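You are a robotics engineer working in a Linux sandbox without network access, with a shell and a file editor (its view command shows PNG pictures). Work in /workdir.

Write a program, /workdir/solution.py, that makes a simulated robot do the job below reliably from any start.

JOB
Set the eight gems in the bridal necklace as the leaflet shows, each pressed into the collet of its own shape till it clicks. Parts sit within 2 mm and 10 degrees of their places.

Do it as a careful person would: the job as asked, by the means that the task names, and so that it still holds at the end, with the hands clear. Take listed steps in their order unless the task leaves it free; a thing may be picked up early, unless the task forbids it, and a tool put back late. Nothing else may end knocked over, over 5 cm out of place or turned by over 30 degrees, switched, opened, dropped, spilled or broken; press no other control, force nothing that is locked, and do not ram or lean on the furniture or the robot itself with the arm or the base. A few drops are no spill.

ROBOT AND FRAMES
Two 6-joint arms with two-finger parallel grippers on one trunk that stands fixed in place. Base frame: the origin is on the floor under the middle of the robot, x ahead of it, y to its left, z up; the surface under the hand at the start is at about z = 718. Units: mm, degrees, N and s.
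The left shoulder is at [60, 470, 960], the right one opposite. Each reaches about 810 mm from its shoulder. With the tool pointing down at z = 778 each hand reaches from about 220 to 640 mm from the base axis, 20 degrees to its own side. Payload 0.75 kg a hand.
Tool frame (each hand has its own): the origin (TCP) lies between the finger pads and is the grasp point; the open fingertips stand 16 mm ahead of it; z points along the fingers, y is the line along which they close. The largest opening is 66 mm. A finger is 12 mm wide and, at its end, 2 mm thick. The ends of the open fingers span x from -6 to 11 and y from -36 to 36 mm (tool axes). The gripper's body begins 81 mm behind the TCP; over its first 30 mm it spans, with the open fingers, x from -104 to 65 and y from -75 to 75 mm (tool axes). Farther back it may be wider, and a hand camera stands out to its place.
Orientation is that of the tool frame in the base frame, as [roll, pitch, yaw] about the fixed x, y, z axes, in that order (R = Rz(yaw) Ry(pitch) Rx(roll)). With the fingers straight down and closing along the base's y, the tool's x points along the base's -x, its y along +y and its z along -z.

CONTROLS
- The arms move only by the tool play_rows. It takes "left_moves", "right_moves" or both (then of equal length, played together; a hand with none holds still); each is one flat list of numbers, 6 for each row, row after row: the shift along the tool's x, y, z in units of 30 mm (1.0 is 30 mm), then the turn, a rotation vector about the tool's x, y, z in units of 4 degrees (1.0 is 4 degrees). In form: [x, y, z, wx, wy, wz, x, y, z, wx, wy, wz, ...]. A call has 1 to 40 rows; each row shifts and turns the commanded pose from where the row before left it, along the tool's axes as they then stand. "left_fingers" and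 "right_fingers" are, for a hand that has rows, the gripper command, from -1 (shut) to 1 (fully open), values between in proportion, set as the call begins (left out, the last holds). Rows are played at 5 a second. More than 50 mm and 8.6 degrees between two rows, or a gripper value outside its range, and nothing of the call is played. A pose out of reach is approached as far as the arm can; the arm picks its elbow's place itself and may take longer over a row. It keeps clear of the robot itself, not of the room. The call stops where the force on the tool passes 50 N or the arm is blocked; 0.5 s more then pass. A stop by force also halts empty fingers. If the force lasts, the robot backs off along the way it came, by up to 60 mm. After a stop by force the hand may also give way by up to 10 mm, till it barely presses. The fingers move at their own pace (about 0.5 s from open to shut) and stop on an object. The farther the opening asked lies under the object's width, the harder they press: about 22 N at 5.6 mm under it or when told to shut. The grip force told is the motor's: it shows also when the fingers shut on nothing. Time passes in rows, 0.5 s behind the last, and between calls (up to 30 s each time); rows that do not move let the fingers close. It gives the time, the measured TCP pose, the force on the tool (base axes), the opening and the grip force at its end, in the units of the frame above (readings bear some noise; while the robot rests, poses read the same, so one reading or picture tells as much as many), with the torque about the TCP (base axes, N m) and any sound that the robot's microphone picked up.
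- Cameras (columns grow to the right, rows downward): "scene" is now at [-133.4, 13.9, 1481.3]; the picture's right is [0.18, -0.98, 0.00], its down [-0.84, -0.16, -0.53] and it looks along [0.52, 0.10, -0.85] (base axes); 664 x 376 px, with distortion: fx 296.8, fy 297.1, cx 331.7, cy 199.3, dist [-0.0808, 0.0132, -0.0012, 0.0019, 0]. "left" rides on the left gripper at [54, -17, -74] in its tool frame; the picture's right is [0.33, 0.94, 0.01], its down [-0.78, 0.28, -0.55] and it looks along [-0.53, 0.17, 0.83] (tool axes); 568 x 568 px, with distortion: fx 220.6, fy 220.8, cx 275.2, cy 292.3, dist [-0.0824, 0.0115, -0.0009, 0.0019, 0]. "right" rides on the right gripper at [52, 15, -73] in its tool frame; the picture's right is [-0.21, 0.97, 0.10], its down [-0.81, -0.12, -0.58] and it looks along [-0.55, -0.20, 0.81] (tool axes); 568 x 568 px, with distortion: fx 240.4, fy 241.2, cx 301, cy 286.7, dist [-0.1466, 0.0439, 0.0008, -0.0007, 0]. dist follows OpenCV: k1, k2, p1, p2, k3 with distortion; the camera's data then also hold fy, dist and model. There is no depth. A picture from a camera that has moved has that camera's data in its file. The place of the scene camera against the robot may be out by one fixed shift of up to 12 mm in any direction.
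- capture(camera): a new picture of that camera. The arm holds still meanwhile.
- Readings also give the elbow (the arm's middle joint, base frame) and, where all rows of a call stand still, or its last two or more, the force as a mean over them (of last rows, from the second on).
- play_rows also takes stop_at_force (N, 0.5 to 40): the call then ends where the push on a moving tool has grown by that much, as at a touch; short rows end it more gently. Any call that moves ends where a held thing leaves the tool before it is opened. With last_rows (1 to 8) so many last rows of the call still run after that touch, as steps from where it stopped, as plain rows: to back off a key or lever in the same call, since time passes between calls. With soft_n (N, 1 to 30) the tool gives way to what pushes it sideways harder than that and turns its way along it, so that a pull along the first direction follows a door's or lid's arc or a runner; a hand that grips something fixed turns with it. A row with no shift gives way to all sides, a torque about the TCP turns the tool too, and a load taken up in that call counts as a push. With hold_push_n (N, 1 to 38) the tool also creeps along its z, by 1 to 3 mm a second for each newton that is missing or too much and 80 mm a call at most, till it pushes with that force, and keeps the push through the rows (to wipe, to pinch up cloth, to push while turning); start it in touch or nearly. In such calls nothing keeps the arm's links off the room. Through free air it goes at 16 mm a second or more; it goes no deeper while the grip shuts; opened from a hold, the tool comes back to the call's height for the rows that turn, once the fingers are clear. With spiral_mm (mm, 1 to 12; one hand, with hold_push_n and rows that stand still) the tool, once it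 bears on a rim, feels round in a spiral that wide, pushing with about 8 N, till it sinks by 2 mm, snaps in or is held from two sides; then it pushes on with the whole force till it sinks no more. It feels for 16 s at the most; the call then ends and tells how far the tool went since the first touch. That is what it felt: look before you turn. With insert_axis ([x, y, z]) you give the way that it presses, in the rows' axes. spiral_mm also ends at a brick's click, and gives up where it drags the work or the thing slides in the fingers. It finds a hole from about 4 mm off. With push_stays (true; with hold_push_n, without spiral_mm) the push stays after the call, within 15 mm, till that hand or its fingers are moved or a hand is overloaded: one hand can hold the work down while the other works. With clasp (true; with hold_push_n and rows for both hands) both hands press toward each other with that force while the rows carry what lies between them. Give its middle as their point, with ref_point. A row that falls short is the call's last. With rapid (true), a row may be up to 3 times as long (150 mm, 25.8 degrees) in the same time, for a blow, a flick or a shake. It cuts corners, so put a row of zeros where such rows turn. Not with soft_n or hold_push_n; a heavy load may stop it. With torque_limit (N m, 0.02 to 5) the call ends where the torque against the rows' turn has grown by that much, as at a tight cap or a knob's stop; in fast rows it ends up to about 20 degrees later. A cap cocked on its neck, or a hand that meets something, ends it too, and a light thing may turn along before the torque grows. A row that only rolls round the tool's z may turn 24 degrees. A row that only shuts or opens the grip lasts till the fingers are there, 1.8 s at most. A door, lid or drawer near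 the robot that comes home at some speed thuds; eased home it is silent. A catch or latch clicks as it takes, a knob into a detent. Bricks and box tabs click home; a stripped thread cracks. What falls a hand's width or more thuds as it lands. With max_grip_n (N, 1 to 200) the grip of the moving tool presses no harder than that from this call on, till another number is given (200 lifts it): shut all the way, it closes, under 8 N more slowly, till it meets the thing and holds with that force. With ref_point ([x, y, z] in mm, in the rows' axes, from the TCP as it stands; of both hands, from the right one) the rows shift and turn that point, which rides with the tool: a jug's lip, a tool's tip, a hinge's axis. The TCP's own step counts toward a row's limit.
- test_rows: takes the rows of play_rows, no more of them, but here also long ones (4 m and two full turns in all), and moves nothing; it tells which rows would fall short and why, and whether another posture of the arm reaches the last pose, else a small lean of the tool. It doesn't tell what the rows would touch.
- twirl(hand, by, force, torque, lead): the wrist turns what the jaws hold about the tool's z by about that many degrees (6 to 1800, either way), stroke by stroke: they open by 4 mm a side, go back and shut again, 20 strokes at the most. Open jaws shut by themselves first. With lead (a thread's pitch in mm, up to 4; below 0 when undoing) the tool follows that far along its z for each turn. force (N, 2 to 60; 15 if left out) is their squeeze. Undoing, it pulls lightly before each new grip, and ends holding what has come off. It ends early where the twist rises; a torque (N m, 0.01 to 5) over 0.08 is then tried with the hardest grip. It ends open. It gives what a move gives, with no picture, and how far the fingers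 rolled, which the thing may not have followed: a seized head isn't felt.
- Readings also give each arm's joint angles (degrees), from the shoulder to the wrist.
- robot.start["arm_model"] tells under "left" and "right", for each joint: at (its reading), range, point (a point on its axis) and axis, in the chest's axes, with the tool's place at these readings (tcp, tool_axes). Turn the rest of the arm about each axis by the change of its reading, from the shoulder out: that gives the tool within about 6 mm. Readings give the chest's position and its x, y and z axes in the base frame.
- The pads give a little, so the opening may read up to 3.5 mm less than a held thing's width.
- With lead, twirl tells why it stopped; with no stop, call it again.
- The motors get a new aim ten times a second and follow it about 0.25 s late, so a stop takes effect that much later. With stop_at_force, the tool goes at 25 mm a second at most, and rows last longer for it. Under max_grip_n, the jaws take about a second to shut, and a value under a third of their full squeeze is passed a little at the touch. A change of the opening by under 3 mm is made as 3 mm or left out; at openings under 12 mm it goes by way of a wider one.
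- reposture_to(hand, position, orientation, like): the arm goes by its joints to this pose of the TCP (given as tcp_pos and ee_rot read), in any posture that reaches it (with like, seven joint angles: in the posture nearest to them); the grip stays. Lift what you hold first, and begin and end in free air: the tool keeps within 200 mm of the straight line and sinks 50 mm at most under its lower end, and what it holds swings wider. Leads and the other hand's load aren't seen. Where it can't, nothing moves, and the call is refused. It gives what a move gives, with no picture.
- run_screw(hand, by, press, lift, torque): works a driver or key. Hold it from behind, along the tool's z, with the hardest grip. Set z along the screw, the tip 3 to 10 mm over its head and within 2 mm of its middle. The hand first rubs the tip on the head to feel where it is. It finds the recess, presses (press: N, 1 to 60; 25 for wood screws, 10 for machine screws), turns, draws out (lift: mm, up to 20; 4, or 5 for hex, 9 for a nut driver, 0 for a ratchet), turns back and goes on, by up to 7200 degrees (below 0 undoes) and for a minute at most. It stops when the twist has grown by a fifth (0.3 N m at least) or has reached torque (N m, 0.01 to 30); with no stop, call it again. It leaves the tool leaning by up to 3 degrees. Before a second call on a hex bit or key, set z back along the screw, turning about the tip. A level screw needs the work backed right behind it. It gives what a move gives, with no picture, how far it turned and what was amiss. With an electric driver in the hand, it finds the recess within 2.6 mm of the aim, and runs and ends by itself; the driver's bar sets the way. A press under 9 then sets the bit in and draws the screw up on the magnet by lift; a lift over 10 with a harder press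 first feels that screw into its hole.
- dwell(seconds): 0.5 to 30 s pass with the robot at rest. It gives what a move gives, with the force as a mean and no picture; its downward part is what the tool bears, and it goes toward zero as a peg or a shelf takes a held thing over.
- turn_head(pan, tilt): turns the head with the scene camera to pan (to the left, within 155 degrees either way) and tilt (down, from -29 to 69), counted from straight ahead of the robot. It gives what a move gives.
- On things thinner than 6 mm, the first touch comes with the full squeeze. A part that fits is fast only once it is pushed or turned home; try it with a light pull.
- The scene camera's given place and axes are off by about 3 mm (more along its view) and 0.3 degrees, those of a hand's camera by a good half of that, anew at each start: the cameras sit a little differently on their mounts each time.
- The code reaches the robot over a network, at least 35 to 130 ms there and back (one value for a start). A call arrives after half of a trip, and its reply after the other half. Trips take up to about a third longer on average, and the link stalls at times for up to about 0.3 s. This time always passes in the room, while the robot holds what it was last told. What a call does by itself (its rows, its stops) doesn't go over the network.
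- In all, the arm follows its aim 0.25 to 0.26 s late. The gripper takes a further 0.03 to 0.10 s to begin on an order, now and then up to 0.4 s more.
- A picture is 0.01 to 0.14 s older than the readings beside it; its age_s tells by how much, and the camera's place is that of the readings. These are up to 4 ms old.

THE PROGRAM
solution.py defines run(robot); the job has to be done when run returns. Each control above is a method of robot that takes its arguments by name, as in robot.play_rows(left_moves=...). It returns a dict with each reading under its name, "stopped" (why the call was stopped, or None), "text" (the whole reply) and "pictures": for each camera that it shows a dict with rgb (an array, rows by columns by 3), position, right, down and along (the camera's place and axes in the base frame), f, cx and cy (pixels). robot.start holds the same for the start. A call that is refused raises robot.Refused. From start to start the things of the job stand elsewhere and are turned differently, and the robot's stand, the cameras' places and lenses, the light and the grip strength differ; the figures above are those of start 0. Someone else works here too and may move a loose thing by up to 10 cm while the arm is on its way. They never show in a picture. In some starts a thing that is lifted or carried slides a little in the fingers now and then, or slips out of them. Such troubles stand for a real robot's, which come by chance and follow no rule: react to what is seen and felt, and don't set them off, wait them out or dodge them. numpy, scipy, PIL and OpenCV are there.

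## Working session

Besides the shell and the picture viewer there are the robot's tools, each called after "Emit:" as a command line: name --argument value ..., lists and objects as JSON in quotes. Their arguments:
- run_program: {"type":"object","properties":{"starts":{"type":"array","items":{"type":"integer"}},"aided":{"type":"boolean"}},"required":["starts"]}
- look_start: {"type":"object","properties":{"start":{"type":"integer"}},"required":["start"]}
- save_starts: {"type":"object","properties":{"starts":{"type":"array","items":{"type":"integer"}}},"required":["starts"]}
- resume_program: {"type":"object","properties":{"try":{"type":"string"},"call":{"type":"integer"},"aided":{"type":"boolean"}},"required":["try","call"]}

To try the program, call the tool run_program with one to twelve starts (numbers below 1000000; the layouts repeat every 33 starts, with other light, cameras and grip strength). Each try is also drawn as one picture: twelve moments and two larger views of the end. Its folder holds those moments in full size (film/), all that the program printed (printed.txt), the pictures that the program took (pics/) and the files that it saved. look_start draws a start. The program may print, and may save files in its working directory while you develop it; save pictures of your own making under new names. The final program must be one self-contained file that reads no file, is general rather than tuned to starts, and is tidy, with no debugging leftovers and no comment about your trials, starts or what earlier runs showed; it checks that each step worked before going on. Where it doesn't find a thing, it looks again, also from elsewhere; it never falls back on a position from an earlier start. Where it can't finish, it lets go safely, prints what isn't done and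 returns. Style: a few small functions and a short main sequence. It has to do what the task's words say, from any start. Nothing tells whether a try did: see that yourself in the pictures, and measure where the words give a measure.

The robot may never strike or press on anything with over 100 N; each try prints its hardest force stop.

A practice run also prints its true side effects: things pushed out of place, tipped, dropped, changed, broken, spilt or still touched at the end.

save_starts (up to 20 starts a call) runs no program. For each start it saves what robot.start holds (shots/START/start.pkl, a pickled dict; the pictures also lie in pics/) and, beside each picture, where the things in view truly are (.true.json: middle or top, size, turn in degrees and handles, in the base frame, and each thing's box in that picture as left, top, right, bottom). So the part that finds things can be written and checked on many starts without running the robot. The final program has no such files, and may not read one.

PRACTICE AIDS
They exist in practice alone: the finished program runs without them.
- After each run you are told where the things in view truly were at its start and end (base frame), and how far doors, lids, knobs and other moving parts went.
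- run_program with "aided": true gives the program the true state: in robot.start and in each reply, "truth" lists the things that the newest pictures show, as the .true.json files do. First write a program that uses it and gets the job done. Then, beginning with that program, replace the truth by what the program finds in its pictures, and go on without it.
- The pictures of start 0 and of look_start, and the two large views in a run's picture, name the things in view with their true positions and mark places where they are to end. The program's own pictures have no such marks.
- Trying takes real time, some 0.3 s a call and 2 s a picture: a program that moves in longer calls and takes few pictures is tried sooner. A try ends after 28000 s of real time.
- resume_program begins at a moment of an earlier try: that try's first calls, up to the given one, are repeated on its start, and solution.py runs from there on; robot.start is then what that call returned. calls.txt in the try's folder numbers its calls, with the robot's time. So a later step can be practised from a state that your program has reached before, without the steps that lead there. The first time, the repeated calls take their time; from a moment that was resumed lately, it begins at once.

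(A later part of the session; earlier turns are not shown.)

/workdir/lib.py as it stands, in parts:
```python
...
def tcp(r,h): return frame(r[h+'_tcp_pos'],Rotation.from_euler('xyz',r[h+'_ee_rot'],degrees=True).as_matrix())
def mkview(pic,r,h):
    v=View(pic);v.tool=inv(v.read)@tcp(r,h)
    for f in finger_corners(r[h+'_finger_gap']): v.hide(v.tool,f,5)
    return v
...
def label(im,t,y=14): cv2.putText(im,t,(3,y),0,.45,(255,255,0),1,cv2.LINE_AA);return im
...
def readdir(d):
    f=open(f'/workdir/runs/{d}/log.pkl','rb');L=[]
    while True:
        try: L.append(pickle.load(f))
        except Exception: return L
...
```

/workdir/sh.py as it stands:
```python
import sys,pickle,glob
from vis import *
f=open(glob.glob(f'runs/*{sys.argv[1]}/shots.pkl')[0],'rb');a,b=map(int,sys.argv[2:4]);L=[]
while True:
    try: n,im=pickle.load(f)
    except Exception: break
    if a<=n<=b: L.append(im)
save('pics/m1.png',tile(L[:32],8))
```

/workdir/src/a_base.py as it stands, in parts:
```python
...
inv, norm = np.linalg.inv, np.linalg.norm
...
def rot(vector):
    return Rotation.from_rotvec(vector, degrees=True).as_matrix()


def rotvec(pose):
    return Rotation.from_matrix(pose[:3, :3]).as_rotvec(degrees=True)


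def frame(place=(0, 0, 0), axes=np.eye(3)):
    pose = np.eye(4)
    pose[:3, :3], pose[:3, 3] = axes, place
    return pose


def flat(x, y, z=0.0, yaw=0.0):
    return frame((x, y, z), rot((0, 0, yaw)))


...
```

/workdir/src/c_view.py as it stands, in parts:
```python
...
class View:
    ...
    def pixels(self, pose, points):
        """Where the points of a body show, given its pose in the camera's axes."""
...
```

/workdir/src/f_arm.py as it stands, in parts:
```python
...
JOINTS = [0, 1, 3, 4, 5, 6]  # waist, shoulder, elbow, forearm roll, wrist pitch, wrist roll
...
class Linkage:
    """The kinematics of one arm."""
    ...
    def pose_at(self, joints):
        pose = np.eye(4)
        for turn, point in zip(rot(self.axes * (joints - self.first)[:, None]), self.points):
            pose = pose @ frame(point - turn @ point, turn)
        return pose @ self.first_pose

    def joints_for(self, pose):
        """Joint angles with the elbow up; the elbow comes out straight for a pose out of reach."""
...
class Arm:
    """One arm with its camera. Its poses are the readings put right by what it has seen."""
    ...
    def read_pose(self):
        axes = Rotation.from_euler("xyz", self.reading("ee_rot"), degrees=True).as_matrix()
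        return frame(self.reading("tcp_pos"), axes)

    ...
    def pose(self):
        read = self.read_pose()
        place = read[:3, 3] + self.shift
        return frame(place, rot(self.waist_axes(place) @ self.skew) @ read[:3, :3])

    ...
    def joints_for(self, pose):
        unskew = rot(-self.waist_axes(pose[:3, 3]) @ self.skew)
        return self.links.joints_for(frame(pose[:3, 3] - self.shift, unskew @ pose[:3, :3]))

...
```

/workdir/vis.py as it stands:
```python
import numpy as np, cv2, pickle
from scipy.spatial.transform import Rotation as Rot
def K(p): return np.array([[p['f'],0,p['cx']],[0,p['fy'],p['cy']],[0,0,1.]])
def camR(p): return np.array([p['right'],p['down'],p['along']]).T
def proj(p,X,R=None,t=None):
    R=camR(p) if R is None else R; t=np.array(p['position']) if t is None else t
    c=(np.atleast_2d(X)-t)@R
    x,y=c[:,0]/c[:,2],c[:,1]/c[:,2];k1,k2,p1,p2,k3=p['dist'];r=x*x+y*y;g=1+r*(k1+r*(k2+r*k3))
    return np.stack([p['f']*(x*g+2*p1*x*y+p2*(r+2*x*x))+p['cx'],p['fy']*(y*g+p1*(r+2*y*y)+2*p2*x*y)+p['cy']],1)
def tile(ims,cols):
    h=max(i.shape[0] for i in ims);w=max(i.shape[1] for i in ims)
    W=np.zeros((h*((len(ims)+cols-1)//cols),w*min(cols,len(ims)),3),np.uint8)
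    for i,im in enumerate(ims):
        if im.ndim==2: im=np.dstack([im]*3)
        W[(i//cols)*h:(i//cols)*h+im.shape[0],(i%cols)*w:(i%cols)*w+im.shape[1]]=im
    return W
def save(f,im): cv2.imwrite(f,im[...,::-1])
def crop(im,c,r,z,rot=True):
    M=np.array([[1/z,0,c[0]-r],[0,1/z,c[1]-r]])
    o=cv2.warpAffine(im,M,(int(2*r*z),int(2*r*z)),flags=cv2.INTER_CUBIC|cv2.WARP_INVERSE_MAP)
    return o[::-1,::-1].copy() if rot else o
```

Emit:
run_program --starts '[99,104,116,121]' --aided true

```text
start 99: the program ran to its end; ended at 300 s after 168 calls; force stops 1, the hardest at 50 N; side effects: necklace block is still touched; necklace stone is still touched; picture: runs/015_start99/film.png
truly, at the start (base frame, mm): oval gem middle [507.0, 188.0, 724.0], turned 64.0 degrees; drop gem middle [441.0, -264.0, 724.0], turned 7.0 degrees; round gem middle [440.0, 281.0, 724.0], turned -122.0 degrees; round gem middle [580.0, 188.0, 724.0], turned 172.0 degrees; square gem middle [513.0, -144.0, 724.0], turned -154.0 degrees; square gem middle [590.0, 116.0, 724.0], turned 71.0 degrees; small round gem middle [381.0, -196.0, 724.0], turned -145.0 degrees; small round gem middle [264.0, -181.0, 724.0], turned -171.0 degrees; necklace setting block middle [427.0, 39.0, 733.0], turned -93.0 degrees; leaflet middle [773.0, -60.0, 860.0], turned -101.0 degrees; scrap tray middle [494.0, 484.0, 733.0], turned -43.0 degrees
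truly, at the end (base frame, mm): oval gem middle [402.0, 38.0, 751.0], turned 84.0 degrees; drop gem middle [359.0, 40.0, 751.0], turned -95.0 degrees; round gem middle [409.0, -1.0, 754.0], turned 118.0 degrees; round gem middle [414.0, 75.0, 751.0], turned 84.0 degrees; square gem middle [513.0, -144.0, 724.0], turned -154.0 degrees; square gem middle [590.0, 116.0, 724.0], turned 71.0 degrees; small round gem middle [381.0, -196.0, 724.0], turned -145.0 degrees; small round gem middle [264.0, -181.0, 724.0], turned -171.0 degrees; necklace setting block middle [432.0, 36.0, 733.0], turned -94.0 degrees; leaflet middle [773.0, -60.0, 860.0], turned -101.0 degrees
EXC Trouble('the left arm stopped: stopped in row 3 (left hand): the force on the tool passed its limit at 50 N (the readings are from after the stop); th

start 104: the program ran to its end; ended at 115 s after 68 calls; force stops 0; side effects: necklace block is still touched; necklace stone is still touched; picture: runs/015_start104/film.png
truly, at the start (base frame, mm): oval gem middle [340.0, 236.0, 732.0], turned 173.0 degrees; drop gem middle [526.0, 90.0, 732.0], turned -141.0 degrees; round gem middle [470.0, -229.0, 732.0], turned 82.0 degrees; round gem middle [478.0, 117.0, 732.0], turned -78.0 degrees; square gem middle [552.0, -70.0, 732.0], turned -26.0 degrees; square gem middle [383.0, -254.0, 732.0], turned -107.0 degrees; small round gem middle [322.0, -276.0, 732.0], turned 95.0 degrees; small round gem middle [254.0, 30.0, 732.0], turned 26.0 degrees; necklace setting block middle [394.0, -62.0, 741.0], turned -87.0 degrees; leaflet middle [727.0, -80.0, 865.0], turned -90.0 degrees
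truly, at the end (base frame, mm): oval gem middle [367.0, -66.0, 758.0], turned -86.0 degrees; drop gem middle [526.0, 90.0, 732.0], turned -141.0 degrees; round gem middle [470.0, -229.0, 732.0], turned 82.0 degrees; round gem middle [478.0, 117.0, 732.0], turned -78.0 degrees; square gem middle [552.0, -70.0, 732.0], turned -26.0 degrees; square gem middle [383.0, -254.0, 732.0], turned -107.0 degrees; small round gem middle [322.0, -276.0, 732.0], turned 95.0 degrees; small round gem middle [254.0, 30.0, 732.0], turned 26.0 degrees; necklace setting block middle [396.0, -64.0, 741.0], turned -86.0 degrees; leaflet middle [727.0, -80.0, 865.0], turned -90.0 degrees
EXC Refused('row 1 steps farther than a row can; nothing moved')

start 116: the program ran to its end; ended at 173 s after 104 calls; force stops 0; side effects: necklace block is still touched; necklace stone is still touched; picture: runs/015_start116/film.png
truly, at the start (base frame, mm): oval gem middle [320.0, 179.0, 719.0], turned -119.0 degrees; drop gem middle [436.0, -329.0, 719.0], turned 4.0 degrees; round gem middle [306.0, 270.0, 719.0], turned 159.0 degrees; round gem middle [197.0, 163.0, 719.0], turned -126.0 degrees; square gem middle [399.0, -296.0, 719.0], turned -97.0 degrees; square gem middle [189.0, 292.0, 719.0], turned 152.0 degrees; small round gem middle [594.0, -132.0, 719.0], turned 119.0 degrees; small round gem middle [491.0, -211.0, 719.0], turned -152.0 degrees; necklace setting block middle [423.0, 25.0, 729.0], turned -57.0 degrees; leaflet middle [755.0, 131.0, 836.0], turned -56.0 degrees; scrap tray middle [243.0, 492.0, 728.0], turned -100.0 degrees
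truly, at the end (base frame, mm): oval gem middle [398.0, 8.0, 748.0], turned -59.0 degrees; drop gem middle [436.0, -329.0, 719.0], turned 4.0 degrees; square gem middle [399.0, -296.0, 719.0], turned -97.0 degrees; small round gem middle [594.0, -132.0, 719.0], turned 119.0 degrees; necklace setting block middle [423.0, 25.0, 729.0], turned -57.0 degrees; leaflet middle [755.0, 131.0, 836.0], turned -56.0 degrees
EXC Refused('row 1 steps farther than a row can; nothing moved')

start 121: the program ran to its end; ended at 102 s after 64 calls; force stops 0; side effects: necklace stone is still touched; picture: runs/015_start121/film.png
truly, at the start (base frame, mm): oval gem middle [358.0, 110.0, 728.0], turned -14.0 degrees; drop gem middle [459.0, 136.0, 728.0], turned -80.0 degrees; round gem middle [428.0, 80.0, 728.0], turned 173.0 degrees; round gem middle [307.0, -372.0, 728.0], turned 97.0 degrees; square gem middle [414.0, -289.0, 728.0], turned -121.0 degrees; square gem middle [458.0, -279.0, 728.0], turned -42.0 degrees; small round gem middle [481.0, 86.0, 728.0], turned 89.0 degrees; necklace setting block middle [394.0, -94.0, 738.0], turned -104.0 degrees; leaflet middle [718.0, -277.0, 863.0], turned -105.0 degrees
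truly, at the end (base frame, mm): oval gem middle [362.0, -89.0, 761.0], turned 77.0 degrees; drop gem middle [459.0, 136.0, 728.0], turned -80.0 degrees; round gem middle [428.0, 80.0, 728.0], turned 173.0 degrees; round gem middle [307.0, -372.0, 728.0], turned 97.0 degrees; square gem middle [414.0, -289.0, 728.0], turned -121.0 degrees; square gem middle [458.0, -279.0, 728.0], turned -42.0 degrees; small round gem middle [561.0, -71.0, 728.0], turned 114.0 degrees; necklace setting block middle [395.0, -95.0, 738.0], turned -104.0 degrees; leaflet middle [718.0, -277.0, 863.0], turned -105.0 degrees
EXC Trouble("a pose is out of the left arm's reach")
```

```bash
cd /workdir && grep -v -e "  gem" -e settle runs/015_start99/o.txt | sed -n '12,75p' | cut -c1-150 | tr -s ' '; python sh.py 015_start99 0 999
```

```text
 look 31 left pearls 0.26 ag 0.62 [ 7.49 -7.71 7.53] [ 2.78 5.09 -1.91]
 look 34 left pearls 0.24 ag 0.96 [2.9 1.64 0. ] [-0.28 -0.53 -1.44]
size left 0.964705616455748 0.9556888395595571 [-12.5 13.3 29.6]
 plan oval 1.9 left 90 0 0 (0, -31.1, 27.6, 180)
 look 37 left pearls 0.20 ag 0.96 [ 3.79 -4.51 -0.8 ] [-0.23 -0.34 -1.76]
 found 0.91 [-3.13 2.42 -1.24] -6.9
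 pick 37
 look 39 left pearls 0.11 ag 0.00 [ 3.79 -4.51 -0.8 ] [-0.23 -0.34 -1.76]
 found 0.89 [-0.79 -2.16 0.68] 2.6
 touch 0.3 [-17.1 11. 11.2]
 look 42 left pearls 0.09 ag 0.00 [ 3.79 -4.51 -0.49] [-0.23 -0.34 -1.76]
 found 0.74 [ 0.11 -0.04 0.1 ] -0.0
 grip 18.7 20.1
 look 47 left pearls 0.09 ag 0.00 [ 3.79 -4.51 -0.49] [-0.23 -0.34 -1.76]
 held 0.83 [-0.13 -1.74 0.04] [ 0.1 -0.2 2. ] free 0.97 [-0.44 -2.14 1.25] [ 1.9 -2.2 -0.3] 18.7
 look 49 left pearls 0.35 ag 0.95 [ 2.65 1.38 -1.49] [-0.24 0.07 -1.6 ]
 held 0.93 [ 0.28 -0.01 0.03] [-0. -0.1 0.1] free 0.97 [ 0.22 -0.21 0.29] [-2. -1.2 -0.6] 18.7
 look 52 left pearls 0.31 ag 0.91 [ 1.87 0.86 -1.47] [-0.16 0.09 -1.67]
 held 0.77 [-0.4 -0.17 0.04] [ 0.1 -0.3 1.2] free 0.97 [ 0.09 0.03 -0.09] [ 3.7 -5.1 -0.2] 18.7
 look 57 left pearls 0.31 ag 0.94 [ 2. 0.85 -1.57] [-0.18 0.1 -1.64]
 held 0.62 [0.78 0.03 0.01] [-0. 0.1 -0.9] free 0.93 [0.42 0.69 1.2 ] [-0.5 10.5 -3.4] 18.7
 down 57 [-0.22 0.31 1.74] [-0.7 10.6 -3. ] [-3.5 4. 9.2]
 look 59 left pearls 0.31 ag 0.93 [ 2. 0.86 -1.57] [-0.18 0.09 -1.64]
 held 0.96 [ 0. -0.03 0.01] [-0. 0. -0.7] free 0.96 [-0.78 -0.4 0.87] [-1. 1.3 -0.8] 18.7
SET oval 62 99.8
 plan drop 2.0 right 0 10 0 (0, -75.85, 27.6, 0)
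 look 65 right pearls 0.00 ag 0.00 [-1.34 3.37 0.43] [ 0.78 -1.69 -4.12]
 found 1.00 [3.92 4.14 2.79] 2.8
 pick 65
 look 67 right pearls 0.00 ag 0.00 [-1.34 3.37 0.43] [ 0.78 -1.69 -4.12]
 found 1.00 [-0.46 -0.3 0.06] 0.9
 touch -0.1 [-11. -6.9 16.3]
 look 70 right pearls 0.00 ag 0.00 [-1.34 3.37 0.29] [ 0.78 -1.69 -4.12]
 found 0.95 [-0.29 -0.61 -0.01] 0.4
 grip 19.4 20.8
 look 74 right pearls 0.00 ag 0.00 [-1.34 3.37 0.29] [ 0.78 -1.69 -4.12]
 held 1.00 [0.37 0.86 0.03] [-0.1 -0.1 -1.7] free 1.00 [0.62 0.83 0.06] [ 1. -3.1 -1.7] 19.4
 look 77 right pearls 0.70 ag 0.97 [-1.69 5.45 1.4 ] [ 1.04 -2.15 -3.74]
 held 0.58 [-0.1 -0.74 -0.05] [ 0.2 0.1 -2.5] free 0.85 [ 0.03 -1.5 -4.49] [-0.1 -2.2 -0.5] 19.4
 look 79 right pearls 0.63 ag 0.96 [-1.69 6.2 1.98] [ 1.18 -2.1 -3.71]
 held 0.75 [-0.06 -0.1 -0.03] [ 0.1 0. -0.1] free 0.80 [-0.21 -0.55 -3.75] [-0.4 -2.1 0.8] 19.4
 look 85 right pearls 0.57 ag 0.93 [-1.54 6.08 1.7 ] [ 1.03 -2.1 -3.76]
 held 0.71 [-0.36 -0.03 -0.06] [ 0.1 0.1 -1.9] free 0.78 [-0.03 -0.45 -3.3 ] [ 2.7 -5.7 -0.2] 19.4
 down 85 [-0.1 0.17 -1.24] [ 0.3 0.2 -2.1] [-3.8 -8.7 7.9]
 push 12 [-3.5 -7.7 10.1] [349.86 41.88 764.7 ] True
 look 88 right pearls 0.56 ag 0.95 [-2.28 6.32 1.45] [ 1.13 -2.15 -3.76]
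 held 0.73 [ 0.09 0.28 -0.05] [0.1 0.1 0.2] free 0.88 [ 0.82 0.09 -2.01] [ 5.9 -8.8 2. ] 19.4
SET drop 91 148.2
 plan round 2.0 left 15 10 330 (-39, -21.35, 27.6, 270)
 look 94 left pearls 0.39 ag 0.98 [ 1.03 -5.49 -2.16] [-0.53 0.36 -1.72]
 found 0.82 [-8.3 1.18 -3.65] -10.3
 plan round 2.0 left 15 10 300 (-39, -21.35, 27.6, 270)
 look 97 left pearls 0.20 ag 0.97 [ 1.9 -5.35 0.56] [ 0.21 -0.46 -1.8 ]
 found 0.95 [1.63 1.15 0.37] -12.4
 plan round 2.0 left 15 10 90 (-39, -21.35, 27.6, 270)
 look 100 left pearls 0.50 ag 0.91 [ 1.72 -6.44 -2.49] [-0.33 0.55 -1.95]
 found 0.84 [-1.41 -2.08 -4.3 ] -1.7
 pick 100
 look 102 left pearls 0.46 ag 1.00 [ 1.03 -5.25 -1.62] [-0.47 0.28 -1.71]
 found 0.77 [-0.02 0.54 -2.11] 0.6
 touch 0.9 [-18.4 11.3 10.8]
 look 105 left pearls 0.50 ag 0.00 [ 1.03 -5.25 -0.74] [-0.47 0.28 -1.71]
 found 0.72 [ 1.17 0.57 -0.03] 10.8
 grip 18.2 18.8
```

View /workdir/pics/m1.png

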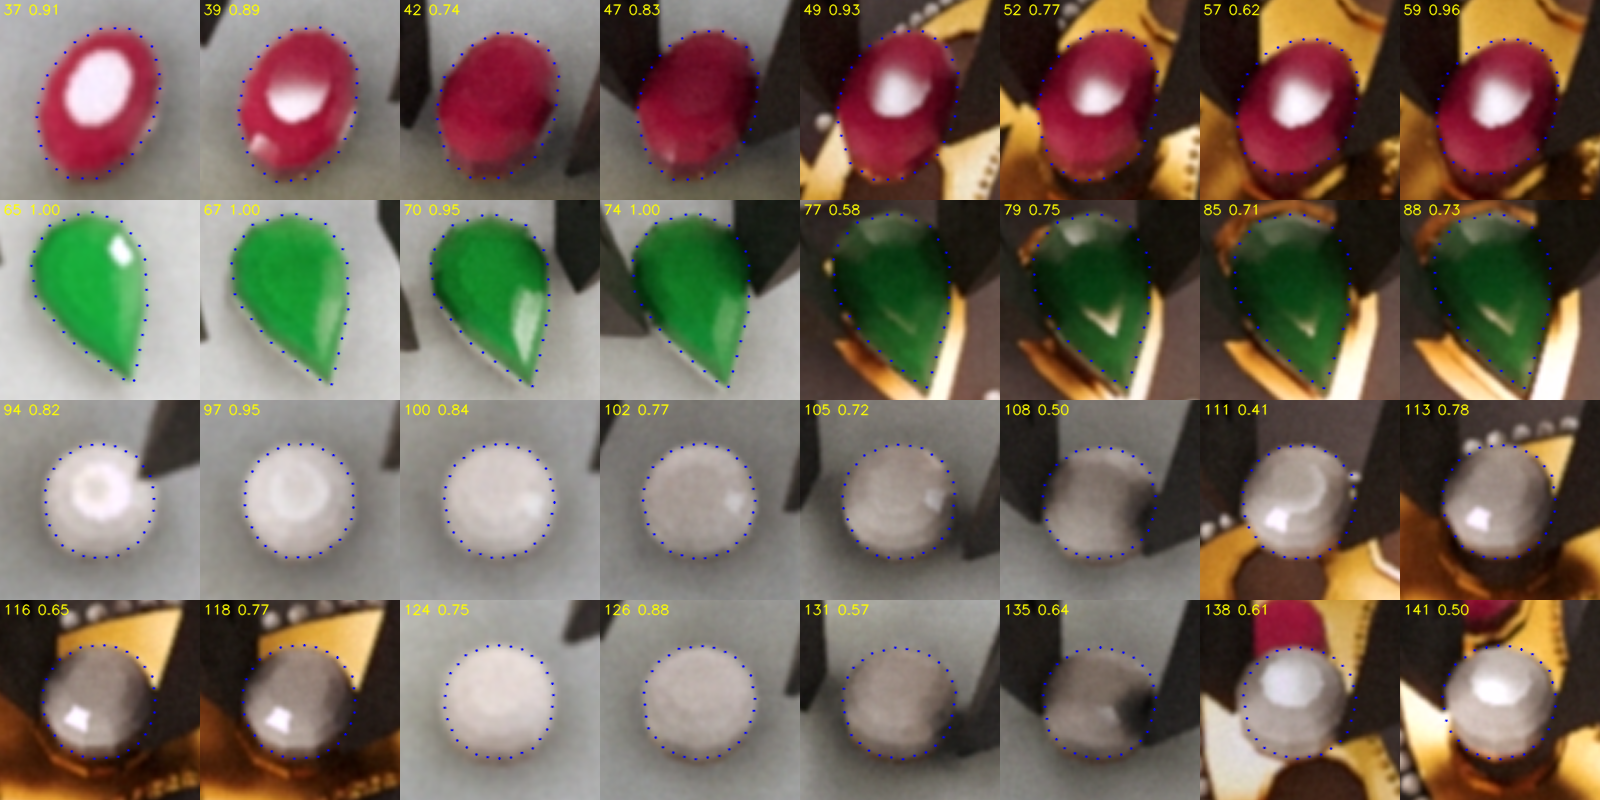

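```bash
cd /workdir && for r in 99 104 116 121; do echo == $r; grep -v -e "  gem" -e settle -e look -e found -e '^  File' -e '\^\^' -e Traceback runs/015_start$r/o.txt | grep -e held -e down -e push -e size -e grip -e touch -e top | tail -n 15 | cut -c1-130 | tr -s ' '; done; python sh.py 015_start116 0 999; cp pics/m1.png pics/m2.png;  python sh.py 015_start104 0 999; python - <<'E'
import cv2,numpy as np
a,b=cv2.imread('/workdir/pics/m1.png'),cv2.imread('/workdir/pics/m2.png');cv2.imwrite('/workdir/pics/m1.png',np.r_[a[:400],b[:400]])
E
```

```text
== 99
 grip 18.0 18.8
 held 0.64 [ 0.5 -0.47 -0.02] [ 0.1 0. -0.5] free 0.82 [ 0.87 -1.23 -2.01] [ 1.3 0.8 -0.5] 18.0
 held 0.61 [-1.18 -0.49 0.01] [-0. -0.1 -0.3] free 0.64 [-1.31 -0.11 1.14] [-0.1 -4.1 0.1] 18.0
 held 0.50 [0.7 1.12 0.02] [-0.2 -0. -0.4] free 0.86 [0.45 1.58 2.23] [-6.6 -1.3 -0.5] 18.0
 held 0.64 [ 0.46 -0.24 0.01] [0. 0. 0.1] free 0.81 [-0.81 0.65 5.27] [-4.9 -0.1 0.2] 18.0
 down 147 [-0.59 0.73 3.49] [0.3 0.3 0.3] [-5.3 9. 13.2]
 held 0.68 [-0.01 0. -0. ] [0. 0. 0.1] free 0.88 [-1.27 0.85 5.08] [-5. 0.5 0.1] 18.0
 held 0.67 [-0.56 -0.18 -0. ] [-0. -0. -0.6] free 0.76 [-1.11 -0.27 3.12] [-8.4 -1. -2. ] 18.0
 held 0.42 [ 0.9 -1.05 0.05] [ 0. -0. 0.3] free 0.58 [ 0.2 -0.52 2.91] [-0.5 -1.9 2. ] 18.5
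 down 157 [-2.12 -0.92 8.23] [0.3 0.4 0.3] [-6. 9.3 24.9]
 held 0.50 [ 0.2 -0.06 0.04] [-0. -0. 0.3] free 0.83 [-1.43 0.98 6.35] [ 0. -4.2 0.2] 18.5
 held 0.78 [-0.44 -0.1 0.02] [-0. -0. -0.1] free 0.80 [-2.99 1.98 13.18] [-2.8 0.2 1.4] 18.2
 arm.touch_down(top + 2)
 raise Trouble(f"the {self.side} arm stopped: {self.reply['stopped']}")
<run_path>.Trouble: the left arm stopped: stopped in row 3 (left hand): the force on the tool passed its limit at 50 N (the readin
== 104
size right 0.9223208720316709 0.9272550681338536 [-7.1 -7.7 20.2]
 touch 6.3 [-11.9 10. 23.3]
 grip 18.4 19.5
 held 0.76 [ 0.34 -0.87 0.02] [0. 0. 0.5] free 0.86 [-1. -1. 2.65] [-0.3 7.8 1.5] 18.4
 held 0.79 [-0. 0.19 -0.01] [-0. 0.1 1.2] free 0.84 [-0.77 0.02 1.35] [-0.4 6.9 1.7] 18.4
 held 0.71 [-0.17 0.03 -0.04] [-0. 0.1 1.3] free 0.76 [-0.22 0.12 -0.18] [-0.6 4.7 1.6] 18.4
 held 0.68 [ 0.07 0.03 -0.06] [-0. 0.1 0.6] free 0.79 [-0.85 0.18 1.46] [ 0.6 -3.3 -1.8] 18.4
 down 61 [ 0.63 0.14 -0.09] [-0.3 0.3 0.4] [-3.2 4.7 6.7]
 push 12 [ 3.8 -5.9 13.2] [366.81 -58.42 775.88] False
 push 18 [-7.5 13.1 17.4] [366.91 -58.42 775.68] False
 push 24 [ 7.7 -11.9 26.2] [366.71 -58.12 774.88] False
 push 30 [-6.2 12.3 26.6] [366.71 -58.12 774.88] False
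 push 36 [-5.3 10.2 34.1] [366.81 -58.02 774.98] False
 push 36 [ 0.8 -0.3 37.3] [366.81 -57.92 774.98] False
 arm.send([touching[0]] * 2)
== 116
size left 0.9766576760125512 0.9693899625033924 [-5.2 8.8 12.8]
 touch 0.2 [-7.1 8.7 16.3]
 grip 18.6 20.4
 held 0.90 [0.04 0.23 0.04] [ 0. -0.2 1.2] free 0.97 [ 0.34 0.57 -0.29] [ 3.6 -2.5 0.1] 18.6
 held 0.94 [-0.13 -0.23 0.02] [ 0. -0.1 0.9] free 0.97 [-0.05 -0.13 -0. ] [ 1.7 -1.2 0.5] 18.6
 held 0.75 [-0.13 0.03 0.01] [-0. -0.1 -0.7] free 1.00 [ 0.81 0.13 -1.18] [-1.1 -6.7 -2.4] 18.6
 held 0.84 [ 0.15 0.01 -0.01] [-0.1 0. -1.1] free 0.84 [ 0.17 -0.4 -0.01] [-5.5 0.1 -0.8] 18.6
 down 97 [0.99 0.22 0.96] [-0.1 -0.5 -1.5] [ 3.8 -3.6 4.5]
 push 12 [-1.3 2.9 11.9] [401.68 3.42 759.2 ] False
 push 18 [-5.4 7.6 15.4] [401.18 3.52 758.4 ] False
 push 24 [ 0.8 -1.4 21.5] [400.88 3.82 758.3 ] False
 push 30 [ 14.5 -20.6 24.8] [400.78 3.92 758.2 ] False
 push 36 [ 3.4 -4.9 28.9] [400.68 4.02 758.2 ] False
 push 36 [ 17.4 -23.8 38. ] [400.78 3.92 758. ] False
 arm.send([touching[0]] * 2)
== 121
size right 1.0509155062591302 1.0499788941792803 [-1.6 -4. 16.9]
 touch 1.1 [-8.2 10.3 10.8]
 grip 20.8 22.0
 held 1.00 [ 0.13 -0.33 -0.02] [-0. -0.1 0.9] free 1.00 [ 0.38 -0.39 -0.29] [-0.3 -2.6 0.9] 20.8
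 held 0.78 [ 0.03 -0.1 -0.05] [0. 0. 5.6] free 0.92 [ 0.05 -0.07 -0.45] [-0.9 0.4 7.2] 20.8
 held 0.68 [-0.13 0.19 0.02] [-0.1 -0.1 0.3] free 0.75 [-0.57 -0.27 0.91] [-1.9 -0.9 0. ] 20.8
 held 0.54 [-0.32 -0.32 0.1 ] [-0. -0.1 0.3] free 0.89 [-0.87 -0. 2.51] [3.3 2.2 2.3] 20.8
 down 57 [-1.29 0.17 4.69] [2.8 2.5 2. ] [ 2.6 -1.6 7.1]
 held 0.94 [ 0.08 -0.01 -0.05] [ 0. 0. -0.2] free 0.94 [ 0.05 -0.09 -0.25] [-1.3 1.6 -0.2] 20.8
 held 0.54 [-0.19 0.35 -0.09] [ 0.2 0.1 -1.4] free 0.86 [ 0.29 0.35 -2.18] [2.2 7.8 0.3] 20.8
 arm.touch_down(top + 2)
```

View /workdir/pics/m1.png

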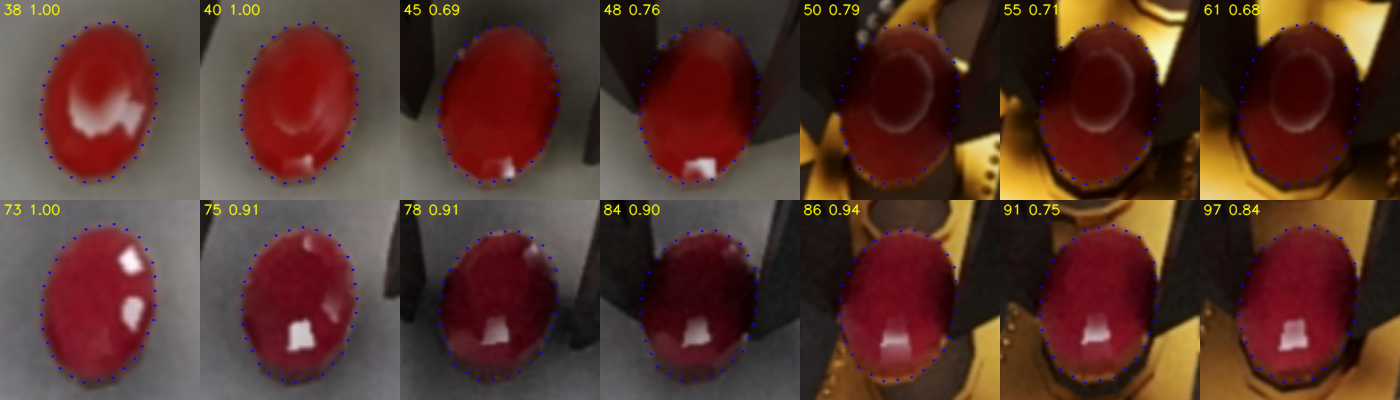

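```bash
cd /workdir && export OMP_NUM_THREADS=1 && cat >> lib.py <<'E'
def joint_log(d,side):
    """n, commanded joints, read joints, joint torques (Nm), force"""
    L=readdir(d);K=Linkage(L[0][2],side);P=K.pose_at(K.first);out=[]
    for i,(n,k,r) in enumerate(L):
        if n!='play_rows' or side+'_moves' not in k: continue
        for row in np.reshape(k[side+'_moves'],(-1,6)): P=P@frame(row[:3]*30,rot(row[3:]*4))
        q=K.joints_for(tcp(r,side));T=K.pose_at(q)
        J=np.array([np.r_[np.degrees(K.pose_at(q+s)[:3,3]-T[:3,3])/1000,rotvec(K.pose_at(q+s)@inv(T))]/.01 for s in .01*np.eye(6)])
        out.append((i,K.joints_for(P),q,-J@np.r_[r[side+'_force'],r[side+'_wrist_torque']],np.array(r[side+'_force'])))
        if r['stopped']: break
    return out
E
python - <<'E'
from lib import *
for d,a in (('015_start116',92),('015_start104',58)):
    O=joint_log(d,'left')
    for i,c,q,t,F in O:
        if i>=a: print(i,c-q,t,F)
    X=np.array([c-q for i,c,q,t,F in O]);Y=np.array([o[3] for o in O])
    print('K',np.array([np.polyfit(X[:,j],Y[:,j],1) for j in range(6)]).T.ravel(),'res',np.array([np.std(Y[:,j]-np.polyval(np.polyfit(X[:,j],Y[:,j],1),X[:,j])) for j in range(6)]))
E
```

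```text
92 [ 0.07 -0.84  2.07  0.68 -1.25  0.26] [-0.21  1.83  1.72  0.02  1.08  0.02] [ 3.7 -5.7  1.3]
93 [ 0.14 -0.85  2.09  0.44 -1.39  0.11] [ 0.57 -2.26 -3.65  0.23 -3.51 -0.05] [-9.9 15.3  1.9]
94 [ 0.13 -0.56  1.61  0.44 -0.85 -0.02] [0.06 2.38 1.96 0.15 0.99 0.05] [ 3.9 -5.1  2.4]
95 [ 0.19 -0.75  2.62  0.17 -1.43  0.54] [0.11 2.32 1.56 0.17 0.5  0.04] [ 2.5 -3.   3.1]
96 [ 0.23 -0.08  1.52  0.16 -0.9   0.47] [0.54 3.39 2.26 0.36 0.7  0.02] [ 3.8 -3.6  4.5]
98 [ 0.17  1.91 -0.7   0.18  0.79  0.14] [ 0.38  6.38  2.63  0.03 -0.73 -0.  ] [-1.3  2.9 11.9]
99 [ 0.1   2.84 -0.72  0.17  1.12  0.11] [ 0.03  7.32  2.19 -0.09 -1.88  0.01] [-5.4  7.6 15.4]
100 [ 0.09  5.03 -1.97  0.15  2.61  0.09] [-0.12 13.03  6.66 -0.05  0.23  0.02] [ 0.8 -1.4 21.5]
101 [ 0.11  6.77 -3.07  0.14  3.72  0.08] [-0.11 19.1  13.19 -0.09  4.39 -0.01] [ 14.5 -20.6  24.8]
102 [ 0.13  8.15 -4.19  0.14  4.12  0.08] [-0.04 17.94  9.67 -0.09  0.82 -0.01] [ 3.4 -4.9 28.9]
103 [ 0.14  9.27 -4.77  0.13  4.73  0.08] [ 0.15 27.55 18.12 -0.16  5.08  0.02] [ 17.4 -23.8  38. ]
K [ 0.65  2.43 -1.73  0.21  0.73  0.04 -0.03  0.46  0.68 -0.01 -0.35  0.01] res [0.27 2.15 3.86 0.11 1.93 0.05]
58 [ 0.09 -0.26  0.99  0.22 -0.69 -0.1 ] [ 0.1  -1.08 -3.44  0.14 -2.97 -0.02] [-8.2 14.4  3. ]
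59 [ 0.12  0.03  0.98  0.17 -0.85  0.02] [-0.25  0.72 -0.95 -0.01 -1.47  0.01] [-3.7  5.6  3.6]
60 [ 0.07  0.31  0.9   0.24 -0.9  -0.15] [-0.29  2.74  0.27 -0.05 -1.2   0.02] [-3.2  4.7  6.7]
62 [ 0.12  1.06  1.31  0.12 -0.15 -0.09] [ 0.16  9.21  5.97 -0.12  1.58  0.03] [ 3.8 -5.9 13.2]
63 [ 0.15  1.29  1.87 -0.01 -0.65 -0.11] [ 0.01  8.06  1.63 -0.09 -2.17  0.04] [-7.5 13.1 17.4]
64 [ 0.19  2.51  2.35 -0.22 -0.1   0.13] [ 0.37 18.34 11.92 -0.41  3.18  0.01] [  7.7 -11.9  26.2]
65 [ 0.15  2.71  2.21 -0.24 -0.31  0.13] [ 0.44 13.78  4.78 -0.22 -1.76  0.02] [-6.2 12.3 26.6]
66 [ 0.11  4.21  3.1  -0.28 -0.02  0.03] [ 0.28 18.62  7.62 -0.45 -1.28 -0.01] [-5.3 10.2 34.1]
67 [ 0.11  4.66  3.57 -0.39  0.1  -0.  ] [ 0.31 22.7  11.84 -0.5   1.01 -0.03] [ 0.8 -0.3 37.3]
K [ 0.48  4.56  3.05  0.08  2.61  0.04 -0.    0.19 -1.08 -0.02  0.11  0.02] res [0.28 2.7  2.82 0.18 1.62 0.03]
```

```bash
cd /workdir && export OMP_NUM_THREADS=1 && python - <<'E'
from lib import *
d='015_start116';L=readdir(d);K=Linkage(L[0][2],'left')
for i,c,q,t,F in joint_log(d,'left'):
    if i in (3,40,95,96,98,100,103):
        r=L[i][2];qq=np.array(r['left_joint angles'])[JOINTS]
        print(i,c,q,qq,(K.pose_at(qq)[:3,3]-tcp(r,'left')[:3,3]),K.joints_for(K.pose_at(qq))-qq)
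print(L[103][1]); print(L[103][2]['text'][:300])
print(K.axes.round(4).tolist())
E
grep -e plan -e settle runs/015_start116/o.txt | tr -s ' ' | tr '\n' ' '
```

```text
95 [54.78 69.4  29.29 -0.71 87.34 -3.38] [54.59 70.16 26.67 -0.88 88.77 -3.93] [54.6 70.  27.1 -0.9 88.5 -3.9] [-0.2   0.21 -0.58] [ 0.    0.03 -0.06  0.    0.03  0.  ]
96 [54.79 70.32 29.32 -0.71 86.39 -3.36] [54.56 70.41 27.8  -0.87 87.29 -3.84] [54.6 70.3 28.  -0.9 87.2 -3.9] [-0.35 -0.08  0.08] [ 0.    0.03 -0.05  0.    0.03  0.  ]
98 [54.73 71.12 29.6  -0.73 86.28 -3.36] [54.56 69.21 30.29 -0.91 85.49 -3.51] [54.6 69.1 30.5 -0.9 85.4 -3.5] [-0.45 -0.12  0.12] [ 0.    0.02 -0.05  0.    0.02  0.  ]
100 [54.69 73.16 30.66 -0.73 86.44 -3.36] [54.59 68.13 32.64 -0.89 83.83 -3.45] [54.6 68.  33.  -0.9 83.6 -3.4] [-0.22  0.26 -0.53] [ 0.    0.02 -0.04  0.    0.02  0.  ]
103 [54.72 75.71 31.28 -0.71 85.83 -3.36] [54.58 66.45 36.05 -0.83 81.1  -3.44] [54.6 66.3 36.4 -0.8 80.9 -3.5] [-0.52  0.1  -0.31] [ 0.    0.02 -0.04  0.    0.02  0.  ]
{'left_moves': [0.018731616515684852, -0.002658101217590077, 0.07314825584668369, 0.003431065576747544, 0.0527429036789193, 0.0010682694484860158, 0.018737320590824662, -0.0026555479340648466, 0.0731424127284716, 0.0034300247184968625, 0.052742999358175474, 0.0010661059029776418, 0.018743026458465907, -0.0026529878145860647, 0.0731365515225851, 0.003428983120505296, 0.05274309508592314, 0.0010639375266236217, 0.01874873411586293, -0.0026504208746644053, 0.07313067222974799, 0.00342794080029092, 0.052743190860545866, 0.0010617643245857495, -4.736951571734001e-16, 1.8947806286936005e-15, 0.0, -9.49635987084351e-19, 2.42018587973954e-16, -3.6242993977007364e-16]}
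time: 173.2
left_tcp_pos: [398.1, -0.1, 761.0]
left_ee_rot: [179.4, -3.6, 121.9]
left_force: [17.4, -23.8, 38.0]
left_wrist_torque: [0.05, 0.49, 0.01]
left_finger_gap: 18.6
left_finger_force: 33.1
left_joint angles: [54.6, 66.3, 0.0, 36.4, -0.8, 80.9, -3.5]
left_elbow: [233.0, 226.9, 1026.1]
right_t
[[0.0, 0.0, -1.0], [0.6768, 0.7362, 0.0], [0.6768, 0.7362, 0.0], [-0.7292, 0.6705, 0.1365], [0.6766, 0.7363, -0.0022], [0.0141, -0.01, 0.9999]]
 plan oval 1.8 left 90 0 180 (0, -31.1, 27.6, 0)  settle [ 0.78 -1.09 0.39]  settle [0.11 0.46 0.93]  settle [ 0.21 -1.04 0.13]  settle [-0.89 -0.64 -0.07]  settle [ 0.11 0.86 -0.17]  settle [-0.18 -0.01 -2.98]  settle [-0.38 0.39 -1.68]  settle [ 0.12 -2.21 1.52]  settle [-0.98 0.09 -0.88]  settle [ 0.36 0.36 -1.95]  settle [-0.14 0.46 -0.75]  settle [ 0.36 -0.54 0.15]  settle [ 0.76 -1.64 3.15] 
```

```bash
cd /workdir && export OMP_NUM_THREADS=1 && cat > cu.py <<'E'
from lib import *
# cu.py RUN n1 n2 ... : fixed crops at the fingertips
L=readdir(os.path.basename(glob.glob(f'runs/*{sys.argv[1]}')[0]));ims=[];N=[]
for a in sys.argv[2:]: N+=range(int(a.split('-')[0]),int(a.split('-')[-1])+1)
for i,(n,k,r) in enumerate(L):
    if 'time' in r: last=r
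    if n=='capture' and i in N:
        h=k['camera'];v=mkview(r['pictures'][h],last,h);R=v.focal[0]*.2;c=v.pixels(v.tool,np.array([[3.6,0,15.]]))[0]
        im=crop(r['pictures'][h]['rgb'],c,R,110/R).astype(float);im=255*np.clip(im/np.percentile(im,97),0,1)**.75
        ims.append(label(im.astype(np.uint8),f"{i} g{last[h+'_finger_gap']}"))
save('pics/m1.png',tile(ims[:28],7))
E
python cu.py 015_start99 74-88 108-118 135-168
```

```text
(no output)
```

View /workdir/pics/m1.png

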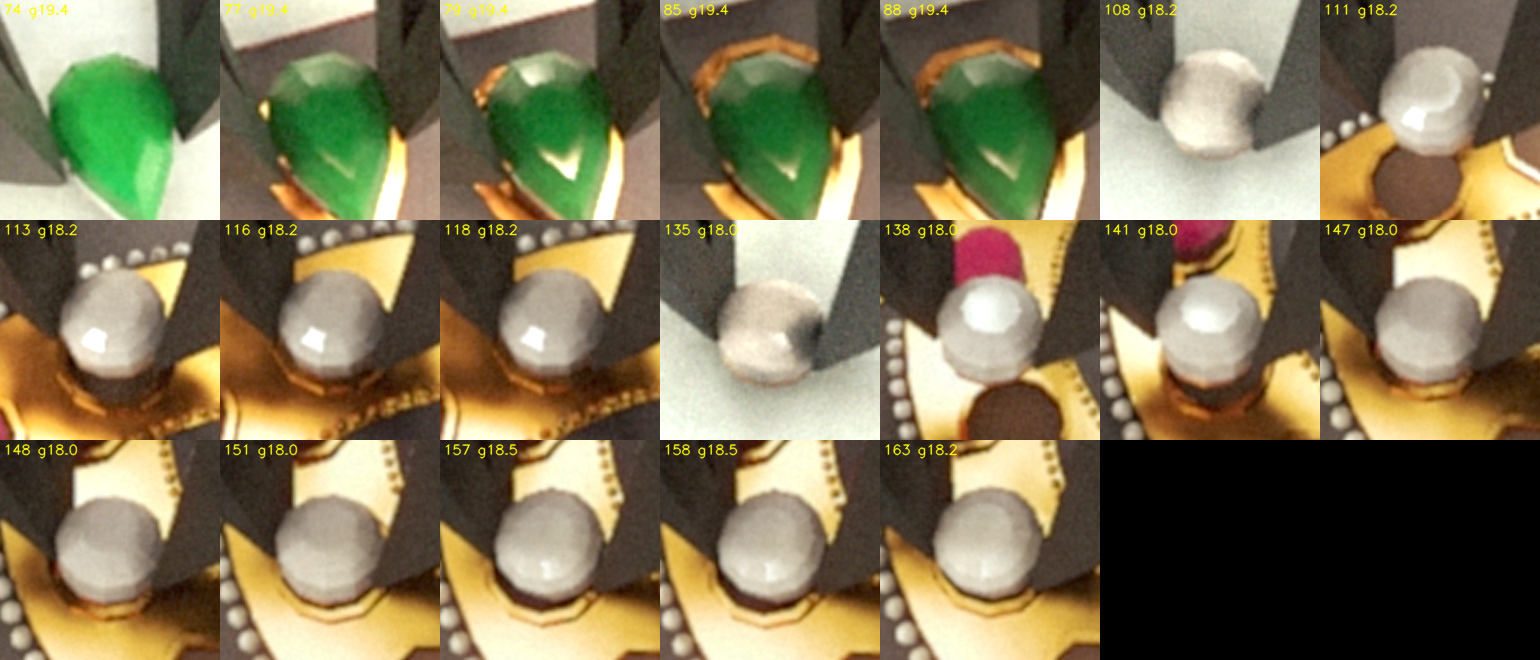

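```bash
cd /workdir && export OMP_NUM_THREADS=1 && cat > t25.py <<'E'
from lib import *
class F: pass
def data(d,side):
    L=readdir(d);f=F();f.start=L[0][2];A=Arm(f,side);out=[]
    for l in open(f'runs/{d}/o.txt'):
        m=re.match(r' +look (\d+) (\w+) pearls (\S+) ag (\S+) \[(.*)\] \[(.*)\]',l)
        if m and m[2]==side and float(m[4])>.85:
            n=int(m[1]);A.reply=[r for _,_,r in L[:n] if 'left_force' in r][-1];A.shift=np.array(m[5].split(),float);A.skew=np.array(m[6].split(),float)
            out.append((n,A.read_pose(),A.pose()))
    return A,out
for d,side in (('015_start99','left'),('015_start99','right'),('015_start116','left'),('015_start116','right'),('015_start104','left'),('015_start121','left')):
    A,D=data(d,side);K=A.links;Q=[K.joints_for(r) for n,r,t in D];c=flat(420,0,760)
    def res(x):
        return np.array([np.r_[P[:3,3]-t[:3,3],3*rotvec(P@inv(t))] for q,(n,r,t) in zip(Q,D) for P in [c@frame(x[6:9],rot(x[9:12]))@inv(c)@K.pose_at(q+x[:6])@frame(x[12:15],rot(x[15:18]))]])
    print(d,side,len(D))
    for name,pr in (('joint+shift',[4]*6+[8]*3+[.01,.01,1]+[.5]*3+[.2]*3),('all',[4]*6+[8]*3+[2]*3+[4]*3+[3]*3)):
        x=least_squares(lambda x:np.r_[res(x).ravel(),x/pr],np.zeros(18)).x
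        print('  ',name,res(x).std(0)/[1,1,1,3,3,3],' '.join(f'{v:.1f}' for v in x))
E
python t25.py
```

```text
015_start99 left 24
   joint+shift [1.04 1.06 0.79 0.17 0.18 0.12] 0.4 0.1 0.5 0.5 -0.7 -0.7 4.8 1.4 1.6 0.0 -0.0 -0.8 -1.0 -0.0 -0.2 0.1 -0.2 0.0
   all [0.77 0.87 0.72 0.21 0.21 0.13] -0.0 1.1 0.0 0.8 -0.2 -0.5 3.7 -2.1 7.9 -0.5 -0.9 -1.2 -1.0 -0.2 -1.9 0.1 -0.1 0.3
015_start99 right 6
   joint+shift [0.72 0.38 0.34 0.12 0.04 0.16] -0.3 -0.3 -0.9 0.7 -0.5 2.8 -5.8 -0.9 -5.4 0.0 0.0 -0.7 -0.2 -0.4 0.0 0.1 -0.0 0.0
   all [0.66 0.15 0.35 0.12 0.05 0.14] -0.0 0.2 -0.9 0.5 -0.6 1.7 -3.6 -1.5 -1.1 0.4 0.0 -1.2 -0.6 -0.3 0.4 0.1 -0.1 0.9
015_start116 left 13
   joint+shift [0.81 0.59 1.05 0.1  0.13 0.1 ] -0.5 0.2 0.2 -0.2 0.6 1.8 -0.2 -2.7 0.6 0.0 -0.0 0.3 0.5 -0.0 -0.0 -0.0 0.1 -0.0
   all [0.61 0.52 0.66 0.1  0.13 0.05] -0.6 0.4 0.2 0.4 0.7 1.1 1.5 -2.0 1.3 0.2 -0.6 0.2 -0.1 0.5 -0.6 -0.1 0.1 -0.6
015_start116 right 8
   joint+shift [0.54 0.35 0.53 0.18 0.21 0.11] -0.3 0.6 -1.1 2.5 -1.0 -1.3 -2.8 -7.3 0.3 0.0 0.0 0.3 0.0 -0.0 -0.0 0.0 -0.1 -0.0
   all [0.47 0.42 0.21 0.1  0.21 0.09] -0.5 0.9 -1.2 3.0 -0.9 -1.0 -1.9 -3.8 2.7 0.7 -0.2 0.4 0.3 -1.2 -1.8 0.9 -0.4 -0.5
015_start104 left 4
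   joint+shift [0.29 0.97 0.6  0.05 0.12 0.17] 0.1 -2.5 5.4 1.8 -3.2 -0.7 10.3 -3.8 7.7 0.0 0.0 -1.0 -0.2 -0.5 -0.1 -0.1 -0.1 0.0
   all [0.14 0.64 0.21 0.05 0.07 0.08] 0.2 -1.1 1.9 0.8 -1.3 -0.7 0.2 0.3 1.4 -0.5 1.0 -0.3 -1.4 -4.3 -1.2 -0.1 -0.4 0.4
015_start121 left 6
   joint+shift [0.4  1.3  0.51 0.02 0.1  0.16] 0.1 0.9 -1.0 1.3 0.2 -0.8 2.3 3.5 6.8 0.0 0.0 -0.6 -0.1 -0.2 -0.1 -0.0 -0.1 0.0
   all [0.31 1.23 0.36 0.02 0.09 0.15] 0.0 1.1 -1.7 0.9 0.3 -0.6 -2.6 4.6 2.6 -0.0 0.7 -0.4 -0.1 -1.8 -2.1 -0.0 -0.3 0.3
```

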